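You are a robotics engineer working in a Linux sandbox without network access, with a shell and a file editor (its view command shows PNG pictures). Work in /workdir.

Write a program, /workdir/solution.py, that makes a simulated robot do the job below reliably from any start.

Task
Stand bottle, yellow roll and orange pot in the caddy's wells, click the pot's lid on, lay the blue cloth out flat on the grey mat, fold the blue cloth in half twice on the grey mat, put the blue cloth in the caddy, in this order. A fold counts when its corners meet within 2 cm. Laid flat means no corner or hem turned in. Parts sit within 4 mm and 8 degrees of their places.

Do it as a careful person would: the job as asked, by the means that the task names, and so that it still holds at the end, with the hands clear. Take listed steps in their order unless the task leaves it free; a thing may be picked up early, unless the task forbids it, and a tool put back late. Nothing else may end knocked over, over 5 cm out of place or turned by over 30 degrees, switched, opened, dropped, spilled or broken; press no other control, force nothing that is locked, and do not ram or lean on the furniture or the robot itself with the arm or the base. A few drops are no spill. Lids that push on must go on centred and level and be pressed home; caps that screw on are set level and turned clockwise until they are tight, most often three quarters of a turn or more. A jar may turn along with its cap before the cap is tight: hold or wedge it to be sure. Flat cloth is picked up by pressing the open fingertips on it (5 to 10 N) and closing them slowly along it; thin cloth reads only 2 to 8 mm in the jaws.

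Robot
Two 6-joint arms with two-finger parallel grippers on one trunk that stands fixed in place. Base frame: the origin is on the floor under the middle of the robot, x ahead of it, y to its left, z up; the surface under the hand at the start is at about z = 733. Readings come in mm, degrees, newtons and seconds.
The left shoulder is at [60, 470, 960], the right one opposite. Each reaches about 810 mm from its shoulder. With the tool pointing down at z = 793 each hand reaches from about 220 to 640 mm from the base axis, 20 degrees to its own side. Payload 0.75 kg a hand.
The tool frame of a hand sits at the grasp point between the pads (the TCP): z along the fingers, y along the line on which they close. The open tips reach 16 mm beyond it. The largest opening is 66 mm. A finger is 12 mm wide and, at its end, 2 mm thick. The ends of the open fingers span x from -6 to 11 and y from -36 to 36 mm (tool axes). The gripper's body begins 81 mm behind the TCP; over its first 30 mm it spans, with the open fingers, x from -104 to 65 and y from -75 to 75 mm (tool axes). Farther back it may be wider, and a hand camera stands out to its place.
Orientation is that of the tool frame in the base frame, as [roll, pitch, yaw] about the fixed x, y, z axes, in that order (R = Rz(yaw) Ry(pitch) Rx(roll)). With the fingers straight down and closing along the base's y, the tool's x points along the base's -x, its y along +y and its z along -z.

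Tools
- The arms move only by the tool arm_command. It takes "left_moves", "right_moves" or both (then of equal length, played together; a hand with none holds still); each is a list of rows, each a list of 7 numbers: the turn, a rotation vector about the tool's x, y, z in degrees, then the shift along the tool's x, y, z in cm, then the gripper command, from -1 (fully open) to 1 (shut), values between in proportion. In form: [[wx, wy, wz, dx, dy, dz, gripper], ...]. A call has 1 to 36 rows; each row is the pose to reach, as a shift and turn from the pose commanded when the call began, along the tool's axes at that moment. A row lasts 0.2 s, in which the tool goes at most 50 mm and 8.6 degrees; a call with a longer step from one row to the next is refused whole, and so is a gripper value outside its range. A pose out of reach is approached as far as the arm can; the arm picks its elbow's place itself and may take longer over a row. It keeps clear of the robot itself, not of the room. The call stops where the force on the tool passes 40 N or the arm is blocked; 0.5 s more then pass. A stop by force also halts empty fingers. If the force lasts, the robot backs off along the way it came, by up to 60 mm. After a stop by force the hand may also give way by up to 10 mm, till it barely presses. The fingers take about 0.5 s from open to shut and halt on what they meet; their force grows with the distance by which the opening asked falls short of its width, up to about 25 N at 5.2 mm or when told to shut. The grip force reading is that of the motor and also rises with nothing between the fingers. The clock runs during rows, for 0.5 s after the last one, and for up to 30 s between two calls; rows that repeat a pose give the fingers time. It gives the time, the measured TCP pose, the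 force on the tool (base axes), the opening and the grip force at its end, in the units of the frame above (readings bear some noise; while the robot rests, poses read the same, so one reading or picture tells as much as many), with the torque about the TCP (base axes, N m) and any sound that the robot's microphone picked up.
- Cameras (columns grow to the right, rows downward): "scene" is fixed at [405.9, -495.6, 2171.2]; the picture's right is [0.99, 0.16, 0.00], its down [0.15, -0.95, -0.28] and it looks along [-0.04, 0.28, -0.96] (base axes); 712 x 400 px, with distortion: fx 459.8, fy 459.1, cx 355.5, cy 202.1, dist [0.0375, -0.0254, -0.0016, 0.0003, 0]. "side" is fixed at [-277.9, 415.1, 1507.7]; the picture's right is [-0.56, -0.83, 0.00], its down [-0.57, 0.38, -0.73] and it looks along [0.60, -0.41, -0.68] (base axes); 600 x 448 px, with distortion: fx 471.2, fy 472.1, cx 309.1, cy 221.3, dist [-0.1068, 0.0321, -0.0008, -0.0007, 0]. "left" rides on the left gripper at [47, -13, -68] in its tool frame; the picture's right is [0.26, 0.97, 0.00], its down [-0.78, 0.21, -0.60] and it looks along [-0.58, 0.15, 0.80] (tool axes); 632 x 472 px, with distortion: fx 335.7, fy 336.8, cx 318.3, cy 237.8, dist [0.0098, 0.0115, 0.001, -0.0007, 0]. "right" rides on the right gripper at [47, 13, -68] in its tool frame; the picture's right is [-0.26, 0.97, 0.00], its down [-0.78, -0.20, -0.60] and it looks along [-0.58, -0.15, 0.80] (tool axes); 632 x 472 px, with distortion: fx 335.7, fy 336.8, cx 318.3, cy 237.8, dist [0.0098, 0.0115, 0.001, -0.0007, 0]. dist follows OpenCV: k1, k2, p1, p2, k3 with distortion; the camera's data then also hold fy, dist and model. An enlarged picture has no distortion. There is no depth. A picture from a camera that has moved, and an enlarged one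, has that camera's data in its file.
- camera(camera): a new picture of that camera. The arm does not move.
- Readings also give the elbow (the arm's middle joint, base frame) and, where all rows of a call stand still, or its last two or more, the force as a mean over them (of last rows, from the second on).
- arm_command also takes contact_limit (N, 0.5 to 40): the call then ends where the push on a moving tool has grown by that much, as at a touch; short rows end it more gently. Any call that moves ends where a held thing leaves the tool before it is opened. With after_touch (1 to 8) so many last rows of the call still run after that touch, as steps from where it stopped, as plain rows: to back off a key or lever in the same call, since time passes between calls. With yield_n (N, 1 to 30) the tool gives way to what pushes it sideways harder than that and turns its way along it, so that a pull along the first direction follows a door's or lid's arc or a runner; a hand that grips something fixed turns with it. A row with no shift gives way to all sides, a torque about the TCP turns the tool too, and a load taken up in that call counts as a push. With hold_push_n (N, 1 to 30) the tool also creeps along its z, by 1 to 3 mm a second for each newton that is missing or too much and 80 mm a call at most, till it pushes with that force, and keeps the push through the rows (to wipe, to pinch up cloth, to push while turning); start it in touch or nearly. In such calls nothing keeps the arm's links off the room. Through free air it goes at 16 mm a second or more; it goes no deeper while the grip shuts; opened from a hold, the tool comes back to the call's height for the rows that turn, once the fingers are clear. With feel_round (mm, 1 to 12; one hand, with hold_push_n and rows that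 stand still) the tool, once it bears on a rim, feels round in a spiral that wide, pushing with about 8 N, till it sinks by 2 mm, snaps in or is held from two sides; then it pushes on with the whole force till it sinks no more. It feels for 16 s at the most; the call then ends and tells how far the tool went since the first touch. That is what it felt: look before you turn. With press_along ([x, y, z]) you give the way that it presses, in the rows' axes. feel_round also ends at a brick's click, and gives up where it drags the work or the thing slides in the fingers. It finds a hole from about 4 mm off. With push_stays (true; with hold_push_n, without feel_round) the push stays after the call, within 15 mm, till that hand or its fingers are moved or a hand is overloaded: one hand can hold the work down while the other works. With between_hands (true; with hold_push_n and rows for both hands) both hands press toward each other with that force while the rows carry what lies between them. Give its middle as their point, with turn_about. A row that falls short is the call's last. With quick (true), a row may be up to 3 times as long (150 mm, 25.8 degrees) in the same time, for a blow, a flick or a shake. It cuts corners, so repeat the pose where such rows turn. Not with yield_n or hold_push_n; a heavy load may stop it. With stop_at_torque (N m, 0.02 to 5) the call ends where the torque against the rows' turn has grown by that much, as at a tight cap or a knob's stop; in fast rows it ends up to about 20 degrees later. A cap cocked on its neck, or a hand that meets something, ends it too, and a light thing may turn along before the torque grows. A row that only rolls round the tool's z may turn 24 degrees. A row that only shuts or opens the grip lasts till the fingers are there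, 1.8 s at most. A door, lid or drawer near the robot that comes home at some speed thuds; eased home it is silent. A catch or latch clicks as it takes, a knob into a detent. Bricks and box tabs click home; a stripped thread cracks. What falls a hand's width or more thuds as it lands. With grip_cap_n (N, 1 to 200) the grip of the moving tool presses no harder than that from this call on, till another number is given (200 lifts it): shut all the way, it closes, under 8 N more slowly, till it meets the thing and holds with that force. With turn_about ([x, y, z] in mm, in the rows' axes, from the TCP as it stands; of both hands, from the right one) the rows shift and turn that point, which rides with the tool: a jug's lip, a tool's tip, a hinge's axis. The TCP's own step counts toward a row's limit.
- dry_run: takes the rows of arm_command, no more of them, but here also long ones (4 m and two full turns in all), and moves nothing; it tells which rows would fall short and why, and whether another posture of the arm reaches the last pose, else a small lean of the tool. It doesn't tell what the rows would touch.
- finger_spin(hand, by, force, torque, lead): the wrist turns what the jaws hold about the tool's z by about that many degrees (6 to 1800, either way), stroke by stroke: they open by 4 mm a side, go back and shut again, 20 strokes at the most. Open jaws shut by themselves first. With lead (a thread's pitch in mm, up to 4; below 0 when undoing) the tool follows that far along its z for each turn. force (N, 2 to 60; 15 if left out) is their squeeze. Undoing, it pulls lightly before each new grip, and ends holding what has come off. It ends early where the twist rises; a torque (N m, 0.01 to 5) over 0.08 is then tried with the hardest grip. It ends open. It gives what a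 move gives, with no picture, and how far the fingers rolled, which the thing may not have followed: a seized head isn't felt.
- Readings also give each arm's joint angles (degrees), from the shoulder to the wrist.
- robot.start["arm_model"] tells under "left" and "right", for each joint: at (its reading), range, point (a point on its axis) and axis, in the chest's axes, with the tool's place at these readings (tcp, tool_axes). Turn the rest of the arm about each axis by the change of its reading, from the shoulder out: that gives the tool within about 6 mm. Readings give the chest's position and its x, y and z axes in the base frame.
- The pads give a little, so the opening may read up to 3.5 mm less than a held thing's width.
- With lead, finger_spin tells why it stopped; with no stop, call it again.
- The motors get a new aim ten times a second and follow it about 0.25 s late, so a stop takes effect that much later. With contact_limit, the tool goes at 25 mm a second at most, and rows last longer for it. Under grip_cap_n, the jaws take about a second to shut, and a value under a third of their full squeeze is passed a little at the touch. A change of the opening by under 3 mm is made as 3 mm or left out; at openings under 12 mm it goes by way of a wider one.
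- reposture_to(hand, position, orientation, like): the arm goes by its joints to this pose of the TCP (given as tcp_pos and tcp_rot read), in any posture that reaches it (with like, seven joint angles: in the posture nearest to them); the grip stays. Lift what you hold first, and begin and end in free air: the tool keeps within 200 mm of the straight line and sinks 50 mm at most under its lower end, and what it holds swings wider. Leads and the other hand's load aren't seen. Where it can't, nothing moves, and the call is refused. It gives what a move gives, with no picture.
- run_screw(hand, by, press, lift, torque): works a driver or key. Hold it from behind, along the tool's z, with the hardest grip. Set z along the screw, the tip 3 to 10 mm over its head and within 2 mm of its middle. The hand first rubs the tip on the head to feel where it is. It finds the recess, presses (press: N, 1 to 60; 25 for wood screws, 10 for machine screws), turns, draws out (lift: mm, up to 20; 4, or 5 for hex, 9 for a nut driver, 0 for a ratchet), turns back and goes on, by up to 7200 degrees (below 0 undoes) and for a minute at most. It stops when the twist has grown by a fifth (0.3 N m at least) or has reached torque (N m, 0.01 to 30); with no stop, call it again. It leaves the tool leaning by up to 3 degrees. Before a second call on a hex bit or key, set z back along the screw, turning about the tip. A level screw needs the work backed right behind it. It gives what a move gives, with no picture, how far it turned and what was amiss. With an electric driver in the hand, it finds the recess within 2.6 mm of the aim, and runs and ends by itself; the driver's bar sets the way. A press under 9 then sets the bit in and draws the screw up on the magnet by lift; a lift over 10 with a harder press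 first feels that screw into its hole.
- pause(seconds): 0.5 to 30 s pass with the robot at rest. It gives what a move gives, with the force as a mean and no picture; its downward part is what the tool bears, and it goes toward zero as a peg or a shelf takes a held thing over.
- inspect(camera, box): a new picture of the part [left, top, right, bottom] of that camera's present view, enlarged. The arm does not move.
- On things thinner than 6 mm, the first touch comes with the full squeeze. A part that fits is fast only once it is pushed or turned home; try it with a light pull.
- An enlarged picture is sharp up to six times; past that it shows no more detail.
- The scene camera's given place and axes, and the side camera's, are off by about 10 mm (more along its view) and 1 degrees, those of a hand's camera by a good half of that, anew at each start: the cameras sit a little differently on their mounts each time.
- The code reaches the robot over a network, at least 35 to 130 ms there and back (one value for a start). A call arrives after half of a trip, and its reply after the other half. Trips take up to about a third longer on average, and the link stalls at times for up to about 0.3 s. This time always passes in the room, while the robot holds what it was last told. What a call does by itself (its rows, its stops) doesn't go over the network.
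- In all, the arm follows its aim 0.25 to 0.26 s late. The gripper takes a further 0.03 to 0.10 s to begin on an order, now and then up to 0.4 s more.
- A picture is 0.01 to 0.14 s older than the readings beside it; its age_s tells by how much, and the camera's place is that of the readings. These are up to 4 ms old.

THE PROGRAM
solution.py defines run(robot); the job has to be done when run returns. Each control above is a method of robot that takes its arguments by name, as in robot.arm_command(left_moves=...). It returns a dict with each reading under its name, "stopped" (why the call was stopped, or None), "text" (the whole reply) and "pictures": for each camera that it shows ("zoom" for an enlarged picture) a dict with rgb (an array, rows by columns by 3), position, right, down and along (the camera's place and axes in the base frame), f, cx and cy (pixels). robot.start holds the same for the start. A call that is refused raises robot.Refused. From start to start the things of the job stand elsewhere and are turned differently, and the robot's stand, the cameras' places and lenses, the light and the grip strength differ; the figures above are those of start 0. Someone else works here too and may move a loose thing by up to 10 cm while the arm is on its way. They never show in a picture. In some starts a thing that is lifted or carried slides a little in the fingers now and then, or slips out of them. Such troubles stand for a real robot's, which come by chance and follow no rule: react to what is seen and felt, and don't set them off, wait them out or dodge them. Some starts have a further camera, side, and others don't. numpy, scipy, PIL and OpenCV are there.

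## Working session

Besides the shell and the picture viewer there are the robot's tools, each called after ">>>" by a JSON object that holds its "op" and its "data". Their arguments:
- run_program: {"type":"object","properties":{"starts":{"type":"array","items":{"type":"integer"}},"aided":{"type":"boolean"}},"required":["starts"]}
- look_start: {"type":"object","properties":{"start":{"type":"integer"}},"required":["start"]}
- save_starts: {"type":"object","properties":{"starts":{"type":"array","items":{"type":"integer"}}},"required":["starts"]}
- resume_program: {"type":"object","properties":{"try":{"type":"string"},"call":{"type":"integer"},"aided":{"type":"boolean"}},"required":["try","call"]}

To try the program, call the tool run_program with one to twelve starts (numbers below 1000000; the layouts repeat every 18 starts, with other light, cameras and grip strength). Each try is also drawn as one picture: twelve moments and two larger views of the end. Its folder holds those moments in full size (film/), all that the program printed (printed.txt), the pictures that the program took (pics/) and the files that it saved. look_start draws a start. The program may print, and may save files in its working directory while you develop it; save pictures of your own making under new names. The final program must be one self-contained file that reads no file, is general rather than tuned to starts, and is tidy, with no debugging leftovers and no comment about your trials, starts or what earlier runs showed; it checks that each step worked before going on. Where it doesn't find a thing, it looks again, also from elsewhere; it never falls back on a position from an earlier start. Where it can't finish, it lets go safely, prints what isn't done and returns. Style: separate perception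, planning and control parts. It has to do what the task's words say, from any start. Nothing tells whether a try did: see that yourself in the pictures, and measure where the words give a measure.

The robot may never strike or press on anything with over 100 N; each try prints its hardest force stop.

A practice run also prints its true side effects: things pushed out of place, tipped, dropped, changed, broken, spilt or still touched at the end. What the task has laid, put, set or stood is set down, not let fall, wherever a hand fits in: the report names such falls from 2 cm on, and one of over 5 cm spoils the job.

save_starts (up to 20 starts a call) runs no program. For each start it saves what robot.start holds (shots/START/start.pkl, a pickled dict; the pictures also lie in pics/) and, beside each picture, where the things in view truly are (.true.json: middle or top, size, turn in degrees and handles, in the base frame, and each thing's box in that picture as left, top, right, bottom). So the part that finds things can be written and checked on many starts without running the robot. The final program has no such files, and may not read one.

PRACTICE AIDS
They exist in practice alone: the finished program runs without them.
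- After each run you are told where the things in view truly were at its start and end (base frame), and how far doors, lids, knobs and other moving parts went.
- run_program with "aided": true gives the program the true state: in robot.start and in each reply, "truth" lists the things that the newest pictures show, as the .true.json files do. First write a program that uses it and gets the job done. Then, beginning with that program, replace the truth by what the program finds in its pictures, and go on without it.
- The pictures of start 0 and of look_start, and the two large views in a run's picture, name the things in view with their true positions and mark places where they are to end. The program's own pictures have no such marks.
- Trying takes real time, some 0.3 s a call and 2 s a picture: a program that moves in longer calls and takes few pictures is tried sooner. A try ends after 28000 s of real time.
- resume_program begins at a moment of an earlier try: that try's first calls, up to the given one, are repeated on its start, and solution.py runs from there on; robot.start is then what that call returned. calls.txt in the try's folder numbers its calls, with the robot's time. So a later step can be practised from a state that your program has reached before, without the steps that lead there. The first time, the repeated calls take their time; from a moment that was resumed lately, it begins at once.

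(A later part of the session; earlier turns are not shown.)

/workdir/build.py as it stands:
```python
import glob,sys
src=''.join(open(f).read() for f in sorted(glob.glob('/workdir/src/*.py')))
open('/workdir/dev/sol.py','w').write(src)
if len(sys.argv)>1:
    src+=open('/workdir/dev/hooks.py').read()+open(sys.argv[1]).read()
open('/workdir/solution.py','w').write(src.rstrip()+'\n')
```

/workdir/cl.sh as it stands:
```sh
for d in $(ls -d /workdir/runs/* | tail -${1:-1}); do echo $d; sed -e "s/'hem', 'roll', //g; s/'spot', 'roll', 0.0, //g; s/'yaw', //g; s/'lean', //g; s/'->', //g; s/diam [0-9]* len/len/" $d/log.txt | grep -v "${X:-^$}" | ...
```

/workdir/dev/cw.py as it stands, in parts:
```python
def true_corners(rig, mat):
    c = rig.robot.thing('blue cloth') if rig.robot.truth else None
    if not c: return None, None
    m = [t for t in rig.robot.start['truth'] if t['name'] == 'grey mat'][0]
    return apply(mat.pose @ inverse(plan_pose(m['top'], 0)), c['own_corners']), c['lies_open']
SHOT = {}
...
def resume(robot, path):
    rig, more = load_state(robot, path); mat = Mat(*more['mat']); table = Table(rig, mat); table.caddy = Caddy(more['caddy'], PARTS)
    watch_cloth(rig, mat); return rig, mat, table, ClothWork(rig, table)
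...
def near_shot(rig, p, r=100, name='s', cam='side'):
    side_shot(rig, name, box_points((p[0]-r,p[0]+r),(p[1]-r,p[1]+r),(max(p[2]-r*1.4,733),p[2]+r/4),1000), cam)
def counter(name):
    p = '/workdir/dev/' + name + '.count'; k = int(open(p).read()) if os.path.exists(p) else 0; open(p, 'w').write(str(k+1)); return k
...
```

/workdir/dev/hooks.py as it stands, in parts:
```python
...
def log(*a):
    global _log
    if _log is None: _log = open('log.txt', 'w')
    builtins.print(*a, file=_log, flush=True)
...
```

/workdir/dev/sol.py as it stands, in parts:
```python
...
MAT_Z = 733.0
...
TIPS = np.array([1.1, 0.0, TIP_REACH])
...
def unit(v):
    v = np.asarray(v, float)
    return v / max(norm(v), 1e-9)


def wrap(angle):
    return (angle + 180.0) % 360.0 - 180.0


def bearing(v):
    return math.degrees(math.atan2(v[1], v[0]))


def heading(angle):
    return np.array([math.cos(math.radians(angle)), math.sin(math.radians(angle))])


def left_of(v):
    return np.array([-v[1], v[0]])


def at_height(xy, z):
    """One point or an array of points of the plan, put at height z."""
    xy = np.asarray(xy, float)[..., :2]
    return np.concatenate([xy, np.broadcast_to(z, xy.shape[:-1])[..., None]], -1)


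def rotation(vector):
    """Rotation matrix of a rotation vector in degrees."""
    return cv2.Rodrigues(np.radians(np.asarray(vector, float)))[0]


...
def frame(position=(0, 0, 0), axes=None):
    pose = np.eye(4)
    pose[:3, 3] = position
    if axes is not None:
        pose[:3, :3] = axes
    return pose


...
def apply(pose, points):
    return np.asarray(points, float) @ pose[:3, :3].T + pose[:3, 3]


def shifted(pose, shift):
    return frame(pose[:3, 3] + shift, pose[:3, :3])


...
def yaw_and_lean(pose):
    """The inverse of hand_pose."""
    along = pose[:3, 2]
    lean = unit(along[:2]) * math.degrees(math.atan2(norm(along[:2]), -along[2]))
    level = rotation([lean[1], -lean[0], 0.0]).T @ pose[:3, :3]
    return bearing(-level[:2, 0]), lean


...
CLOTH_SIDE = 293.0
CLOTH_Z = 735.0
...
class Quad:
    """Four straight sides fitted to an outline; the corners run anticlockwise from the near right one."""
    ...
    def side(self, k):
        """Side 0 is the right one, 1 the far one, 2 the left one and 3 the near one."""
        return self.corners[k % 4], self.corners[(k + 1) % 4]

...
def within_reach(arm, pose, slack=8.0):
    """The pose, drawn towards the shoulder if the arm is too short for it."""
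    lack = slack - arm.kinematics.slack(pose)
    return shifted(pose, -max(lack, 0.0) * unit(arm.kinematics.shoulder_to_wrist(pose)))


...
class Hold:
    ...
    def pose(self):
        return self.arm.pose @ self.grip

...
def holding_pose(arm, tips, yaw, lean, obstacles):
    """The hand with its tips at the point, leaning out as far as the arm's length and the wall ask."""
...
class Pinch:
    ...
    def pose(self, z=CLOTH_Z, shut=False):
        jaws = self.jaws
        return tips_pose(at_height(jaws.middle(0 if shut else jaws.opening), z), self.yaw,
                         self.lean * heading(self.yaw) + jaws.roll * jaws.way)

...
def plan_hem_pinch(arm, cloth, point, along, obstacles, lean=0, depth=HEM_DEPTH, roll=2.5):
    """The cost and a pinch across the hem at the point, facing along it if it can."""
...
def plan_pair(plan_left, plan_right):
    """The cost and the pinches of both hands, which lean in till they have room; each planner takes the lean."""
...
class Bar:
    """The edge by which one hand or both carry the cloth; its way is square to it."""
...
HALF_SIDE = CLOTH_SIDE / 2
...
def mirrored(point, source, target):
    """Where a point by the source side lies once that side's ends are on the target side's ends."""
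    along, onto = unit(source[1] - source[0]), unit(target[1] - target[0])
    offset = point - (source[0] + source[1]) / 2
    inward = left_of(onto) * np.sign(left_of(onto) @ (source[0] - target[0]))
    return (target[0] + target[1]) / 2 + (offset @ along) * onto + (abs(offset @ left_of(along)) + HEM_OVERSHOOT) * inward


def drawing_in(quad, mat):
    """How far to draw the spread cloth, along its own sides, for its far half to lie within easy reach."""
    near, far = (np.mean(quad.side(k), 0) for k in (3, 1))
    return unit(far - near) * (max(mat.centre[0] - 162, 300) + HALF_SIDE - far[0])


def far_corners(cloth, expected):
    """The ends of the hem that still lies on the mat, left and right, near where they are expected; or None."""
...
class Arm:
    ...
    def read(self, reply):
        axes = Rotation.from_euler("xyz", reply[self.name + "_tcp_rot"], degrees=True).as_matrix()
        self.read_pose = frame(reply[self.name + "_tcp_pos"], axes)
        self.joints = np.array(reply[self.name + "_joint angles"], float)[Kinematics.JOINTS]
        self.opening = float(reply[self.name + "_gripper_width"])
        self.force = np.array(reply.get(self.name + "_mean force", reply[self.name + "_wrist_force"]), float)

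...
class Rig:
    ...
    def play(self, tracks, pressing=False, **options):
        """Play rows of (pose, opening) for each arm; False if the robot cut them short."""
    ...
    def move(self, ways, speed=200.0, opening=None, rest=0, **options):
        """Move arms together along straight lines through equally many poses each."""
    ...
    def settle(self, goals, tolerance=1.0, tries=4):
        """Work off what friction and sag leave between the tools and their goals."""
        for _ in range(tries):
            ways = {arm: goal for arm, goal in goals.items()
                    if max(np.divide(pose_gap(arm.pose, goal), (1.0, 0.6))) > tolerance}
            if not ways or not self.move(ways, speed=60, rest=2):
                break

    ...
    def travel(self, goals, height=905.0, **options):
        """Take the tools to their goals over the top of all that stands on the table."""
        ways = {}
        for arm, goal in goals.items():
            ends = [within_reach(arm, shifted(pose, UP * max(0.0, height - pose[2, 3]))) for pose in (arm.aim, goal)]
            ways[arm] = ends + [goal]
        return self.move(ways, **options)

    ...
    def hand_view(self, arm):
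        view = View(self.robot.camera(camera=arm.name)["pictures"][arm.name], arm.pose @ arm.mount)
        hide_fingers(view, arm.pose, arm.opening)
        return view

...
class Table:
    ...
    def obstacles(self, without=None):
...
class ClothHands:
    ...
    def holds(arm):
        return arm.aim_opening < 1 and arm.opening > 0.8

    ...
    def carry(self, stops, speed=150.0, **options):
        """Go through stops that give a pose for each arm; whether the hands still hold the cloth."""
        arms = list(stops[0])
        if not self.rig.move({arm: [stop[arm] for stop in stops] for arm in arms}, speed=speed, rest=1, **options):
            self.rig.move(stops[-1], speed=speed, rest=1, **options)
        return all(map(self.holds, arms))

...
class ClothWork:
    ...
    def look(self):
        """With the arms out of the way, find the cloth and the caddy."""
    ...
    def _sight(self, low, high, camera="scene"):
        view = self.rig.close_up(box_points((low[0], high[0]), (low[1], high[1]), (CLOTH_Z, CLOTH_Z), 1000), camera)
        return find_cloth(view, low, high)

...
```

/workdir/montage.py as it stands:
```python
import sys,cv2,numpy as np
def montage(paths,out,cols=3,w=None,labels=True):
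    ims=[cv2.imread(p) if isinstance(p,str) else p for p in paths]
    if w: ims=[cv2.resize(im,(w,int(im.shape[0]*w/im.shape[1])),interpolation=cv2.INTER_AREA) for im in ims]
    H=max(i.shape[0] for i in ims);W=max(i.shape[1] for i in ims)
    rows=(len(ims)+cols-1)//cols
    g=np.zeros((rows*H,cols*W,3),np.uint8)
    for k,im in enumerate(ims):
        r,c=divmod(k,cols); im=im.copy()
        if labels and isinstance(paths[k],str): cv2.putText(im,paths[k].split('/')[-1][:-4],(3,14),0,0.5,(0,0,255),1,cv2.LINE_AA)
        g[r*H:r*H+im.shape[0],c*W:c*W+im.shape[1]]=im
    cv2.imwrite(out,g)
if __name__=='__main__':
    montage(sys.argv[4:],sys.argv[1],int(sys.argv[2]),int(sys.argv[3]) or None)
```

View /workdir/pics/m.png

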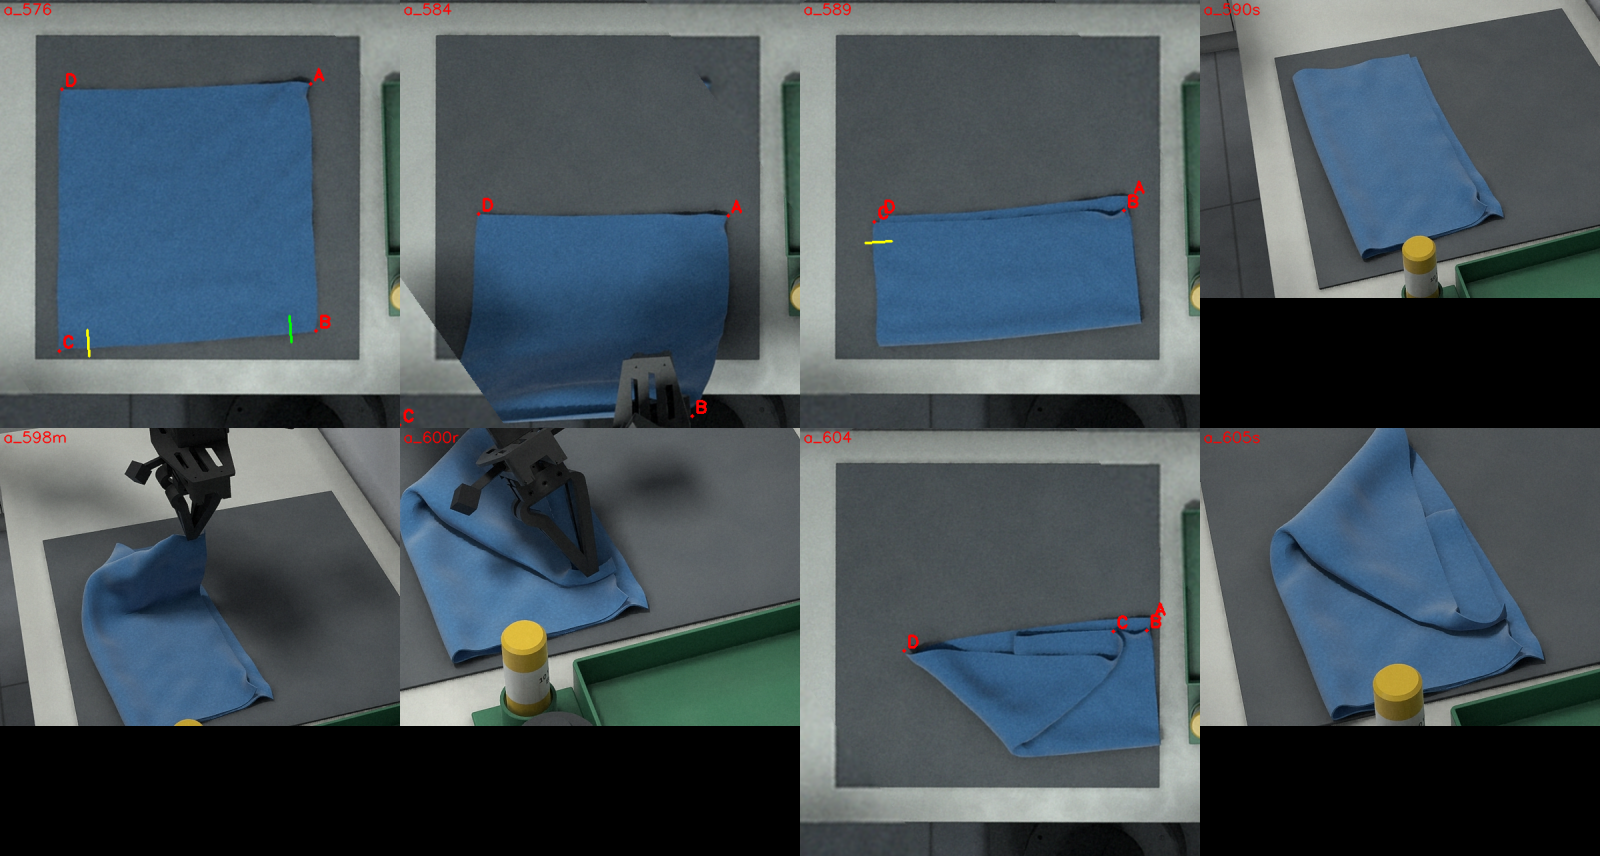

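```bash
cd /workdir; cat > dev/fw.py <<'E'
exec(open('/workdir/dev/cw.py').read())
def hshot(rig, arm, tag=''):
    v = rig.hand_view(arm); cv2.imwrite('a_%03d%s.png' % (rig.robot.n, tag), v.rgb[60:400, 110:530, ::-1])
def xpinch(work, pinches, step=None, press=8, rows=9, maxroll=14):
    """hem pinch; with step, the roll grows so that the outer finger stays that much lower"""
    rig = work.rig; opening = pinches[0].jaws.opening
    def roll(w): return min(maxroll, math.degrees(math.atan2(step, w + 2)))
    if step:
        for p in pinches: p.jaws.roll = roll(opening)
    rig.travel({p.arm: p.pose(CLOTH_Z + 40) for p in pinches}, height=880, opening=opening)
    rig.settle({p.arm: p.pose(CLOTH_Z + 16) for p in pinches}, 1.5)
    rig.move({p.arm: p.pose(CLOTH_Z + 5) for p in pinches}, speed=40, pressing=True)
    rig.play({p.arm: [(p.arm.aim, opening)] * 8 for p in pinches}, hold_push_n=press)
    for rows in (rows, 4, 4):
        tracks = {}
        for p in pinches:
            a, j = p.arm, p.jaws; tracks[a] = []; w0 = a.opening; inner = apply(a.aim, TIPS) + at_height(j.way * w0 / 2, 0) * j.at_hem
            for w in np.linspace(w0, 0, rows + 1)[1:]:
                d = (roll(w) - roll(w0)) if step else 0
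                R = rotation([j.way[1] * d, -j.way[0] * d, 0]) @ a.aim[:3, :3]
                tracks[a].append((frame(inner - at_height(j.way * w / 2, 0) * j.at_hem - R @ TIPS, R), w))
        if rig.play(tracks, hold_push_n=press): break
    if step:
        for p in pinches: p.jaws.roll = roll(0)
    rig.move({p.arm: p.pose(CLOTH_Z + 18, shut=True) for p in pinches}, speed=60, opening=0, rest=1)
    log('  pinched', [p.arm.opening for p in pinches]); return all(work.hands.holds(p.arm) for p in pinches)
def xposes(bar, middle, z, way, back=0.0, beyond=0.0):
    poses, shift = {}, at_height(beyond * heading(way), 0)
    for arm, turn in zip(bar.arms, bar.turns):
        inward = arm.side * heading(way - 90); tips = at_height(middle - bar.length / 2 * inward, z)
        lean = bar.lean * (1.0 if arm.side > 0 else 0.4) * inward - back * heading(way)
        poses[arm] = shifted(holding_pose(arm, tips + shift, way + turn, lean, bar.obstacles), -shift)
    return poses
REL = dict(sweep=[(4,0,8),(8,0,16),(13,0,26),(13,0,26),(21,2,26),(27,14,26),(27,45,26)],
           up=[(0,0,8),(2,1,14),(4,2,14),(10,6,14),(16,16,14),(18,45,14)],
           fwd=[(2,0,8),(4,0,14),(6,0,14),(12,0,14),(20,2,14),(26,12,14),(26,45,14)])
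def xrelease(rig, arms, way, kind):
    rig.play({a: [(within_reach(a, shifted(a.aim, at_height(o * heading(way), u))), w) for o, u, w in REL[kind]] for a in arms}, pressing=True)
def xfold1(work, quad, inset=33, depth=20, roll=2.5, step=None, back=0, zend=6, rel='sweep', more=0, shots=0):
    rig, H, ob = work.rig, work.hands, work.table.obstacles(); L, R = rig.arms; source = P, Q = quad.side(3); e = unit(Q - P)
    ps = plan_pair(lambda l: plan_hem_pinch(L, quad.cloth, P + inset * e, e, ob, l, depth, roll), lambda l: plan_hem_pinch(R, quad.cloth, Q - inset * e, -e, ob, l, depth, roll))[1]
    if not xpinch(work, ps, step): return
    if shots: hshot(rig, R)
    bar, shift = Bar(ps, ob), drawing_in(quad, work.mat); target = np.array(quad.side(1)[::-1]) + shift; drawn = target.mean(0) + 195 * unit(shift)
    H.carry([bar.poses(bar.middle, MAT_Z + 70, bar.way), bar.poses(drawn, MAT_Z + 140, bar.way)], speed=90)
    f, SHOT['folding'] = SHOT['folding'], 0; cloth = work._sight(target.min(0) - (85, 45), target.max(0) + (60, 45)); SHOT['folding'] = f; os.remove('a_%s.png' % SHOT['name'])
    target = (cloth and far_corners(cloth, target)) or target
    l, r = (mirrored(p.jaws.anchor, source, target) for p in ps); way = bearing(r - l) + 90; w = heading(way); end = (l + r) / 2 + more * w; span = CLOTH_SIDE - 40
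    stops = [xposes(bar, end - (1 - s) * span * w, MAT_Z + 105 * math.sin(math.pi * s) ** 1.2, way, back * s) for s in (.5, .65, .8)]
    last = xposes(bar, end, MAT_Z + zend, way, back, 27)
    H.carry(stops + [{a: shifted(p, at_height(-14 * w, 6)) for a, p in last.items()}, last], speed=100, pressing=True)
    log('  target', np.round(target).tolist(), 'tips', L.tips, R.tips, 'leans', [yaw_and_lean(a.pose)[1].round() for a in rig.arms])
    if shots: hshot(rig, R)
    xrelease(rig, rig.arms, way, rel)
    if shots: hshot(rig, R)
def xfold2(work, quad, inset=73, depth=24, roll=6, step=None, peak=105, back=0, over=0, more=0, zend=8, rel='sweep', shots=0, press=8, twist=0, side=0):
    rig, H, ob = work.rig, work.hands, work.table.obstacles(); L = rig.left
    source, target = quad.side(2), quad.side(0)[::-1]; along = unit(source[0] - source[1])
    pinch = plan_hem_pinch(L, quad.cloth, source[0] - inset * along, along, ob, depth=depth, roll=roll)[1]
    if not xpinch(work, [pinch], step, press): return
    if shots: hshot(rig, L)
    bar = Bar([pinch], ob, bearing(left_of(source[1] - source[0]))); way = bearing(left_of(target[1] - target[0])); w = heading(way)
    end = mirrored(pinch.jaws.anchor, source, target) + more * w; a = pinch.jaws.anchor
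    st_ = [xposes(bar, a + (end - a) * s + side * math.sin(math.pi * s) * along, MAT_Z + peak * math.sin(math.pi * s) ** 1.2, bar.way + s * wrap(way - bar.way), back * s) for s in (.2, .35, .5, .65, .8)]
    H.carry(st_[:3], speed=100)
    if shots: near_shot(rig, L.tips, 120, 'm')
    last = xposes(bar, end, MAT_Z + zend, way, back, 27)
    if over: tail = [xposes(bar, end - 50 * w, MAT_Z + 80, way, back), {L: shifted(last[L], at_height(over * w, 35))}, last]
    else: tail = st_[3:] + [{L: shifted(last[L], at_height(-14 * w, 6))}, last]
    H.carry(tail, speed=100, pressing=True); log('  tips', L.tips, 'want', end, 'lean', yaw_and_lean(L.pose)[1].round(), L.opening)
    if shots: near_shot(rig, L.tips, 100, 'r')
    xrelease(rig, [L], way, rel)
E
cat > dev/e35.py <<'E'
exec(open('/workdir/dev/fw.py').read())
VARS=[(dict(depth=12,step=1.3,back=0,zend=8,rel='up',shots=1),dict(inset=50,step=3,shots=1,rel='fwd')),
      (dict(depth=20,back=30,zend=8,rel='fwd',shots=1),dict(inset=73,step=3,over=12,shots=1,rel='fwd'))]
def run(robot):
    rig,mat,table,work=resume(robot,'/workdir/runs/035_start2/flat.pkl'); V=VARS[counter('e35')%len(VARS)]; log('VAR',V)
    SHOT['folding']=0;q=Quad(work.look());os.remove('a_%s.png'%SHOT['name']);SHOT['folding']=1
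    xfold1(work,q,**V[0]);q=Quad(work.look())
    xfold2(work,q,**V[1])
    q=Quad(work.look())
E
cat > m2.sh <<'E'
# montage of the a*.png of the last N runs
python3 /workdir/montage.py /workdir/pics/m.png ${2:-4} ${3:-400} $(for d in $(ls -d /workdir/runs/* | tail -${1:-1}); do ls $d/${P:-a}*.png; done)
E
python3 build.py dev/e35.py
```

```text
(no output)
```

>>> {"op": "resume_program", "data": {"try": "035_start2", "call": 573, "aided": true}}

```text
start 2: the program ran to its end; ended at 743 s after 34 calls; force stops 0; side effects: none; picture: runs/043_start2/film.png
truly, at the start (base frame, mm): caddy middle [476.0, -285.0, 745.0], turned 93.0 degrees; small cleaner bottle middle [351.0, 305.0, 782.0], turned 11.0 degrees; bag roll middle [495.0, 275.0, 772.0], turned 150.0 degrees; shard pot middle [299.0, 460.0, 760.0], turned 9.0 degrees; shard pot lid middle [477.0, 379.0, 743.0], turned 96.0 degrees; blue cloth middle [643.0, 373.0, 747.0], its own corners [[682.0, 446.0, 731.0], [636.0, 381.0, 731.0], [554.0, 298.0, 731.0], [687.0, 349.0, 731.0]], 20% lying open; grey mat top [475.0, 29.0, 733.0], turned -90.0 degrees; caddy top [511.0, -283.0, 734.0], turned 93.0 degrees
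truly, at the end (base frame, mm): caddy middle [476.0, -283.0, 745.0], turned 92.0 degrees; small cleaner bottle middle [381.0, -357.0, 786.0], turned 50.0 degrees; bag roll middle [376.0, -209.0, 776.0], turned 84.0 degrees; shard pot middle [377.0, -281.0, 764.0], turned -44.0 degrees; shard pot lid middle [377.0, -281.0, 801.0], turned 94.0 degrees; blue cloth middle [431.0, -45.0, 739.0], its own corners [[512.0, -146.0, 741.0], [491.0, -146.0, 739.0], [484.0, -118.0, 759.0], [489.0, 116.0, 751.0]], 38% lying open; grey mat top [475.0, 29.0, 733.0], turned -90.0 degrees; caddy top [511.0, -282.0, 734.0], turned 92.0 degrees; blue tablet carton middle [268.0, -555.0, 738.0], turned 3.0 degrees
[ WARN:0@17.531] global loadsave.cpp:1063 imwrite_ Unsupported depth image for selected encoder is fallbacked to CV_8U.
```

>>> {"op": "resume_program", "data": {"try": "035_start2", "call": 573, "aided": true}}

```text
start 2: the program crashed; ended at 719 s after 19 calls; force stops 0; side effects: sk cloth on the floor; picture: runs/044_start2/film.png
truly, at the start (base frame, mm): caddy middle [476.0, -285.0, 745.0], turned 93.0 degrees; small cleaner bottle middle [351.0, 305.0, 782.0], turned 11.0 degrees; bag roll middle [495.0, 275.0, 772.0], turned 150.0 degrees; shard pot middle [299.0, 460.0, 760.0], turned 9.0 degrees; shard pot lid middle [477.0, 379.0, 743.0], turned 96.0 degrees; blue cloth middle [643.0, 373.0, 747.0], its own corners [[682.0, 446.0, 731.0], [636.0, 381.0, 731.0], [554.0, 298.0, 731.0], [687.0, 349.0, 731.0]], 20% lying open; grey mat top [475.0, 29.0, 733.0], turned -90.0 degrees; caddy top [511.0, -283.0, 734.0], turned 93.0 degrees
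truly, at the end (base frame, mm): caddy middle [476.0, -283.0, 745.0], turned 92.0 degrees; small cleaner bottle middle [381.0, -357.0, 786.0], turned 50.0 degrees; bag roll middle [376.0, -209.0, 776.0], turned 84.0 degrees; shard pot middle [377.0, -281.0, 764.0], turned -44.0 degrees; shard pot lid middle [377.0, -281.0, 801.0], turned 94.0 degrees; blue cloth middle [180.0, -265.0, 251.0], its own corners [[212.0, -383.0, 230.0], [213.0, -213.0, 440.0], [210.0, -350.0, 232.0], [229.0, -232.0, 139.0]], 23% lying open; grey mat top [475.0, 29.0, 733.0], turned -90.0 degrees; caddy top [511.0, -282.0, 734.0], turned 92.0 degrees; blue tablet carton middle [268.0, -555.0, 738.0], turned 3.0 degrees
[ WARN:0@16.787] global loadsave.cpp:1063 imwrite_ Unsupported depth image for selected encoder is fallbacked to CV_8U.
Traceback (most recent call last):
  File "solution.py", line 2386, in run
    xfold1(work,q,**V[0]);q=Quad(work.look())
                                 ~~~~~~~~~^^
  File "solution.py", line 2220, in look
    raise Failure("the cloth was not found")
<run_path>.Failure: the cloth was not found
```

```bash
cd /workdir; W=260 X="0.97 spread\|0.6. spread" bash cl.sh 2; bash m2.sh 2 4 420
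```

```text
/workdir/runs/043_start2
VAR ({'depth': 12, 'step': 1.3, 'back': 0, 'zend': 8, 'rel': 'up', 'shots': 1}, {'inset': 50, 'step': 3, 'shots': 1, 'rel': 'fwd'})
  pinched [1.5, 2.0]
LOOK 585 0.7 spread 0.36 diam 304
  target [[469.0, 182.0], [487.0, -99.0]] tips [454.3 157.2 740.2] [467.6 -75.9 741. ] leans [array([  1., -13.]), array([-1.,  5.])]
LOOK 592 0.51 spread 0.52 len [156. 284. 145. 303.] skew 6 blunt [2.  2.  1.2 2.1] wav 3.6 c [-60.   8.] gaps [ 20. 293. 284. 289. 282.  37.] [[503, -104, 742], [483, -103, 740], [444, 182, 739], [481, 178, 737]]
  pinched [1.9]
  tips [447.5 -80.8 744.8] want [447.  -83.5] lean [ 20. -30.] 1.9
LOOK 607 0.38 spread 0.38 len [158. 272. 191. 158.] skew 38 blunt [1.9 1.9 3.8 1.1] wav 4.5 c [-50. -75.] gaps [ 21.  43. 263.  35. 262. 234.] [[513, -147, 741], [492, -147, 739], [485, -119, 759], [490, 114, 751]]
[ WARN:0@17.531] global loadsave.cpp:1063 imwrite_ Unsupported depth image for selected encoder is fallbacked to CV_8U.
/workdir/runs/044_start2
VAR ({'depth': 20, 'back': 30, 'zend': 8, 'rel': 'fwd', 'shots': 1}, {'inset': 73, 'step': 3, 'over': 12, 'shots': 1, 'rel': 'fwd'})
  pinched [2.0, 2.7]
  target [[457.0, 164.0], [462.0, -120.0]] tips [435.1 136.7 740.8] [435.7 -92.2 743.1] leans [array([-28., -14.]), array([-20.,  14.])]
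LOOK 591 0.19  gaps [241.  40. 163. 250. 341. 125.] [[213, -279, 671], [162, -208, 896], [184, -260, 652], [122, -207, 557]]
LOOK 592 0.24  gaps [247.  22. 159. 247. 323. 147.] [[229, -351, 359], [235, -234, 576], [211, -339, 354], [216, -232, 254]]
  File "solution.py", line 2220, in look
    raise Failure("the cloth was not found")
<run_path>.Failure: the cloth was not found
```

View /workdir/pics/m.png

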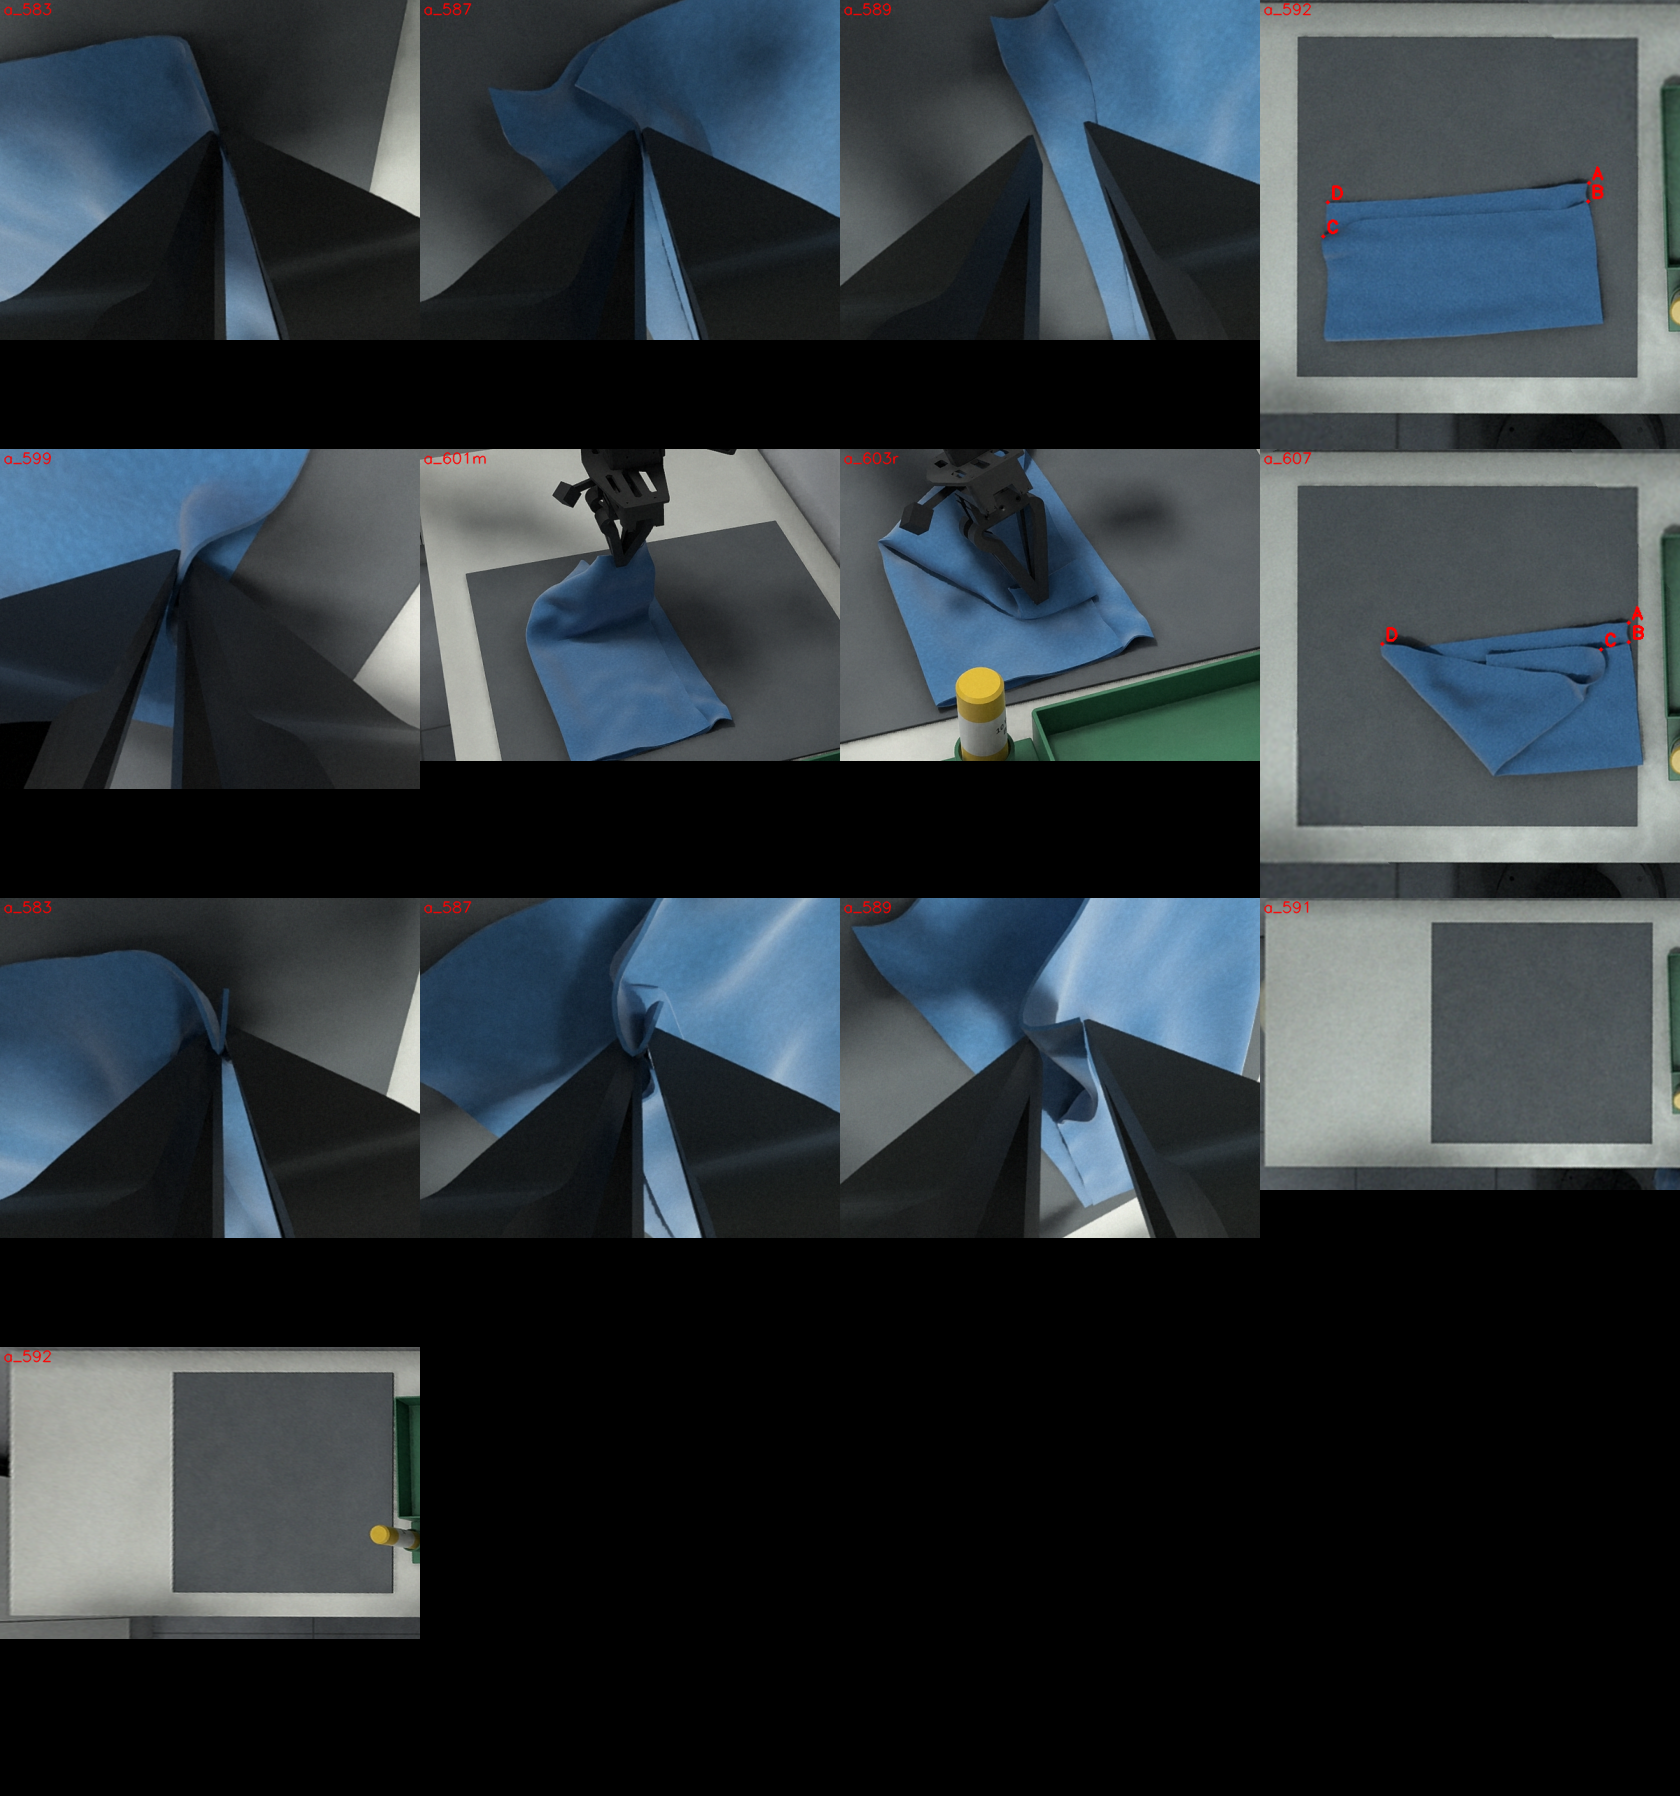

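```bash
cd /workdir; python3 - <<'E'
p='dev/fw.py'; s=open(p).read()
s=s.replace("v.rgb[60:400, 110:530, ::-1])","v.rgb[60:330, 110:530, ::-1].astype(np.uint8))")
s+='''
def tc(work, tag):
    work.rig.robot.camera(camera='scene'); C = true_corners(work.rig, work.mat)[0]; log('   ', tag, C.round().astype(int).tolist())
REL['wide']=[(2,0,8),(5,0,16),(10,0,30),(10,0,30),(16,3,30),(20,14,30),(20,45,30)]
REL['still']=[(0,0,8),(0,0,16),(0,0,30),(0,0,30),(0,3,30),(0,14,30),(0,45,30)]
def yfold1(work, quad, inset=16, depth=13, step=1.8, path=((0,122),(40,108),(75,78),(100,48),(118,22)), zend=8, rel='wide', more=0, shots=0, tr=0, back=0, speed=100):
    rig, H, ob = work.rig, work.hands, work.table.obstacles(); L, R = rig.arms; source = P, Q = quad.side(3); e = unit(Q - P)
    ps = plan_pair(lambda l: plan_hem_pinch(L, quad.cloth, P + inset * e, e, ob, l, depth), lambda l: plan_hem_pinch(R, quad.cloth, Q - inset * e, -e, ob, l, depth))[1]
    for p in ps: p.jaws.opening = 28
    if not xpinch(work, ps, step): return
    bar, shift = Bar(ps, ob), drawing_in(quad, work.mat); target = np.array(quad.side(1)[::-1]) + shift; drawn = target.mean(0) + (215 - depth) * unit(shift)
    H.carry([bar.poses(bar.middle, MAT_Z + 70, bar.way), bar.poses(drawn, MAT_Z + 140, bar.way)], speed=90)
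    f, SHOT['folding'] = SHOT['folding'], 0; cloth = work._sight(target.min(0) - (85, 45), target.max(0) + (60, 45)); SHOT['folding'] = f; os.remove('a_%s.png' % SHOT['name'])
    target = (cloth and far_corners(cloth, target)) or target
    l, r = (mirrored(p.jaws.anchor, source, target) for p in ps); way = bearing(r - l) + 90; w = heading(way); end = (l + r) / 2 + more * w; k = (HALF_SIDE - depth) / 126
    stops = [xposes(bar, end - (126 - dx) * k * w, MAT_Z + dz * k, way, back * dx / 126) for dx, dz in path] + [xposes(bar, end, MAT_Z + zend, way, back, 20)]
    log('  target', np.round(target).tolist())
    if tr:
        for s_, t in zip(stops, path + ('end',)): H.carry([s_], speed=speed, pressing=True); tc(work, t)
    else: H.carry(stops, speed=speed, pressing=True); tc(work, 'end')
    log('  tips', L.tips, R.tips)
    if shots: hshot(rig, L); hshot(rig, R)
    xrelease(rig, rig.arms, way, rel)
    if shots: hshot(rig, L); hshot(rig, R)
def start_flat(robot, VARS, name, pkl='/workdir/runs/035_start2/flat.pkl'):
    rig, mat, table, work = resume(robot, pkl); V = VARS[counter(name) % len(VARS)]; log('VAR', V)
    SHOT['folding'] = 0; q = Quad(work.look()); os.remove('a_%s.png' % SHOT['name']); SHOT['folding'] = 1
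    return rig, work, q, V
'''
open(p,'w').write(s)
E
cat > dev/e36.py <<'E'
exec(open('/workdir/dev/fw.py').read())
VARS=[dict(tr=1,shots=1),dict(tr=1,shots=1,path=((0,105),(38,91),(76,55),(112,14)))]
def run(robot):
    rig,work,q,V=start_flat(robot,VARS,'e36')
    yfold1(work,q,**V);q=Quad(work.look())
E
python3 build.py dev/e36.py
```

```text
(no output)
```

>>> {"op": "resume_program", "data": {"try": "035_start2", "call": 573, "aided": true}}

```text
start 2: the program crashed; ended at 709 s after 12 calls; force stops 0; side effects: sk cloth is still touched; picture: runs/045_start2/film.png
truly, at the start (base frame, mm): caddy middle [476.0, -285.0, 745.0], turned 93.0 degrees; small cleaner bottle middle [351.0, 305.0, 782.0], turned 11.0 degrees; bag roll middle [495.0, 275.0, 772.0], turned 150.0 degrees; shard pot middle [299.0, 460.0, 760.0], turned 9.0 degrees; shard pot lid middle [477.0, 379.0, 743.0], turned 96.0 degrees; blue cloth middle [643.0, 373.0, 747.0], its own corners [[682.0, 446.0, 731.0], [636.0, 381.0, 731.0], [554.0, 298.0, 731.0], [687.0, 349.0, 731.0]], 20% lying open; grey mat top [475.0, 29.0, 733.0], turned -90.0 degrees; caddy top [511.0, -283.0, 734.0], turned 93.0 degrees
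truly, at the end (base frame, mm): caddy middle [476.0, -283.0, 745.0], turned 92.0 degrees; small cleaner bottle middle [381.0, -357.0, 786.0], turned 50.0 degrees; bag roll middle [376.0, -209.0, 776.0], turned 84.0 degrees; shard pot middle [377.0, -281.0, 764.0], turned -44.0 degrees; shard pot lid middle [377.0, -281.0, 801.0], turned 94.0 degrees; blue cloth middle [188.0, -224.0, 786.0], its own corners [[193.0, -212.0, 727.0], [150.0, -225.0, 1003.0], [205.0, -217.0, 722.0], [189.0, -230.0, 591.0]], 14% lying open; grey mat top [475.0, 29.0, 733.0], turned -90.0 degrees; caddy top [511.0, -282.0, 734.0], turned 92.0 degrees; blue tablet carton middle [268.0, -555.0, 738.0], turned 3.0 degrees
Traceback (most recent call last):
  File "solution.py", line 2384, in run
    yfold1(work,q,**V);q=Quad(work.look())
                              ~~~~~~~~~^^
  File "solution.py", line 2220, in look
    raise Failure("the cloth was not found")
<run_path>.Failure: the cloth was not found
```

>>> {"op": "resume_program", "data": {"try": "035_start2", "call": 573, "aided": true}}

```text
start 2: the program ran to its end; ended at 723 s after 29 calls; force stops 0; side effects: none; picture: runs/046_start2/film.png
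truly, at the start (base frame, mm): caddy middle [476.0, -285.0, 745.0], turned 93.0 degrees; small cleaner bottle middle [351.0, 305.0, 782.0], turned 11.0 degrees; bag roll middle [495.0, 275.0, 772.0], turned 150.0 degrees; shard pot middle [299.0, 460.0, 760.0], turned 9.0 degrees; shard pot lid middle [477.0, 379.0, 743.0], turned 96.0 degrees; blue cloth middle [643.0, 373.0, 747.0], its own corners [[682.0, 446.0, 731.0], [636.0, 381.0, 731.0], [554.0, 298.0, 731.0], [687.0, 349.0, 731.0]], 20% lying open; grey mat top [475.0, 29.0, 733.0], turned -90.0 degrees; caddy top [511.0, -283.0, 734.0], turned 93.0 degrees
truly, at the end (base frame, mm): caddy middle [476.0, -283.0, 745.0], turned 92.0 degrees; small cleaner bottle middle [381.0, -357.0, 786.0], turned 50.0 degrees; bag roll middle [376.0, -209.0, 776.0], turned 84.0 degrees; shard pot middle [377.0, -281.0, 764.0], turned -44.0 degrees; shard pot lid middle [377.0, -281.0, 801.0], turned 94.0 degrees; blue cloth middle [395.0, 27.0, 736.0], its own corners [[486.0, -113.0, 739.0], [458.0, -108.0, 749.0], [443.0, 179.0, 736.0], [470.0, 170.0, 737.0]], 53% lying open; grey mat top [475.0, 29.0, 733.0], turned -90.0 degrees; caddy top [511.0, -282.0, 734.0], turned 92.0 degrees; blue tablet carton middle [268.0, -555.0, 738.0], turned 3.0 degrees
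```

```bash
cd /workdir; W=260 X="0.97 spread\|0.[67].* spread" bash cl.sh 2; bash m2.sh 2 5 330
```

```text
/workdir/runs/045_start2
VAR {'tr': 1, 'shots': 1}
  pinched [0.0, 1.7]
LOOK 584 0.14  gaps [280.  26. 136. 285. 411. 135.] [[192, -222, 726], [150, -225, 1003], [205, -245, 724], [172, -242, 593]]
LOOK 585 0.15  gaps [282.  12. 133. 286. 412. 131.] [[206, -220, 727], [150, -225, 1003], [213, -229, 724], [199, -226, 594]]
  File "solution.py", line 2220, in look
    raise Failure("the cloth was not found")
<run_path>.Failure: the cloth was not found
/workdir/runs/046_start2
VAR {'tr': 1, 'shots': 1, 'path': ((0, 105), (38, 91), (76, 55), (112, 14))}
  pinched [1.9, 1.9]
  target [[459.0, 174.0], [470.0, -106.0]]
    (0, 105) [[476, -111, 742], [319, -110, 855], [308, 174, 843], [456, 171, 736]]
    (38, 91) [[476, -111, 742], [360, -108, 840], [349, 176, 828], [456, 171, 736]]
    (76, 55) [[476, -111, 742], [399, -105, 802], [389, 177, 790], [457, 171, 736]]
    (112, 14) [[480, -113, 742], [438, -103, 759], [427, 178, 746], [466, 169, 737]]
    end [[486, -114, 743], [452, -102, 752], [442, 177, 741], [472, 169, 737]]
  tips [440.2 162.  742.1] [450.1 -97.7 741.7]
LOOK 602 0.53 spread 0.54 len [157. 290. 159. 302.] skew 3 blunt [1.2 2.3 8.5 2.1] wav 7.1 c [-73.   2.] gaps [ 30. 295. 283. 288. 279.  28.] [[487, -114, 739], [459, -109, 749], [444, 177, 736], [471, 168, 737]]
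```

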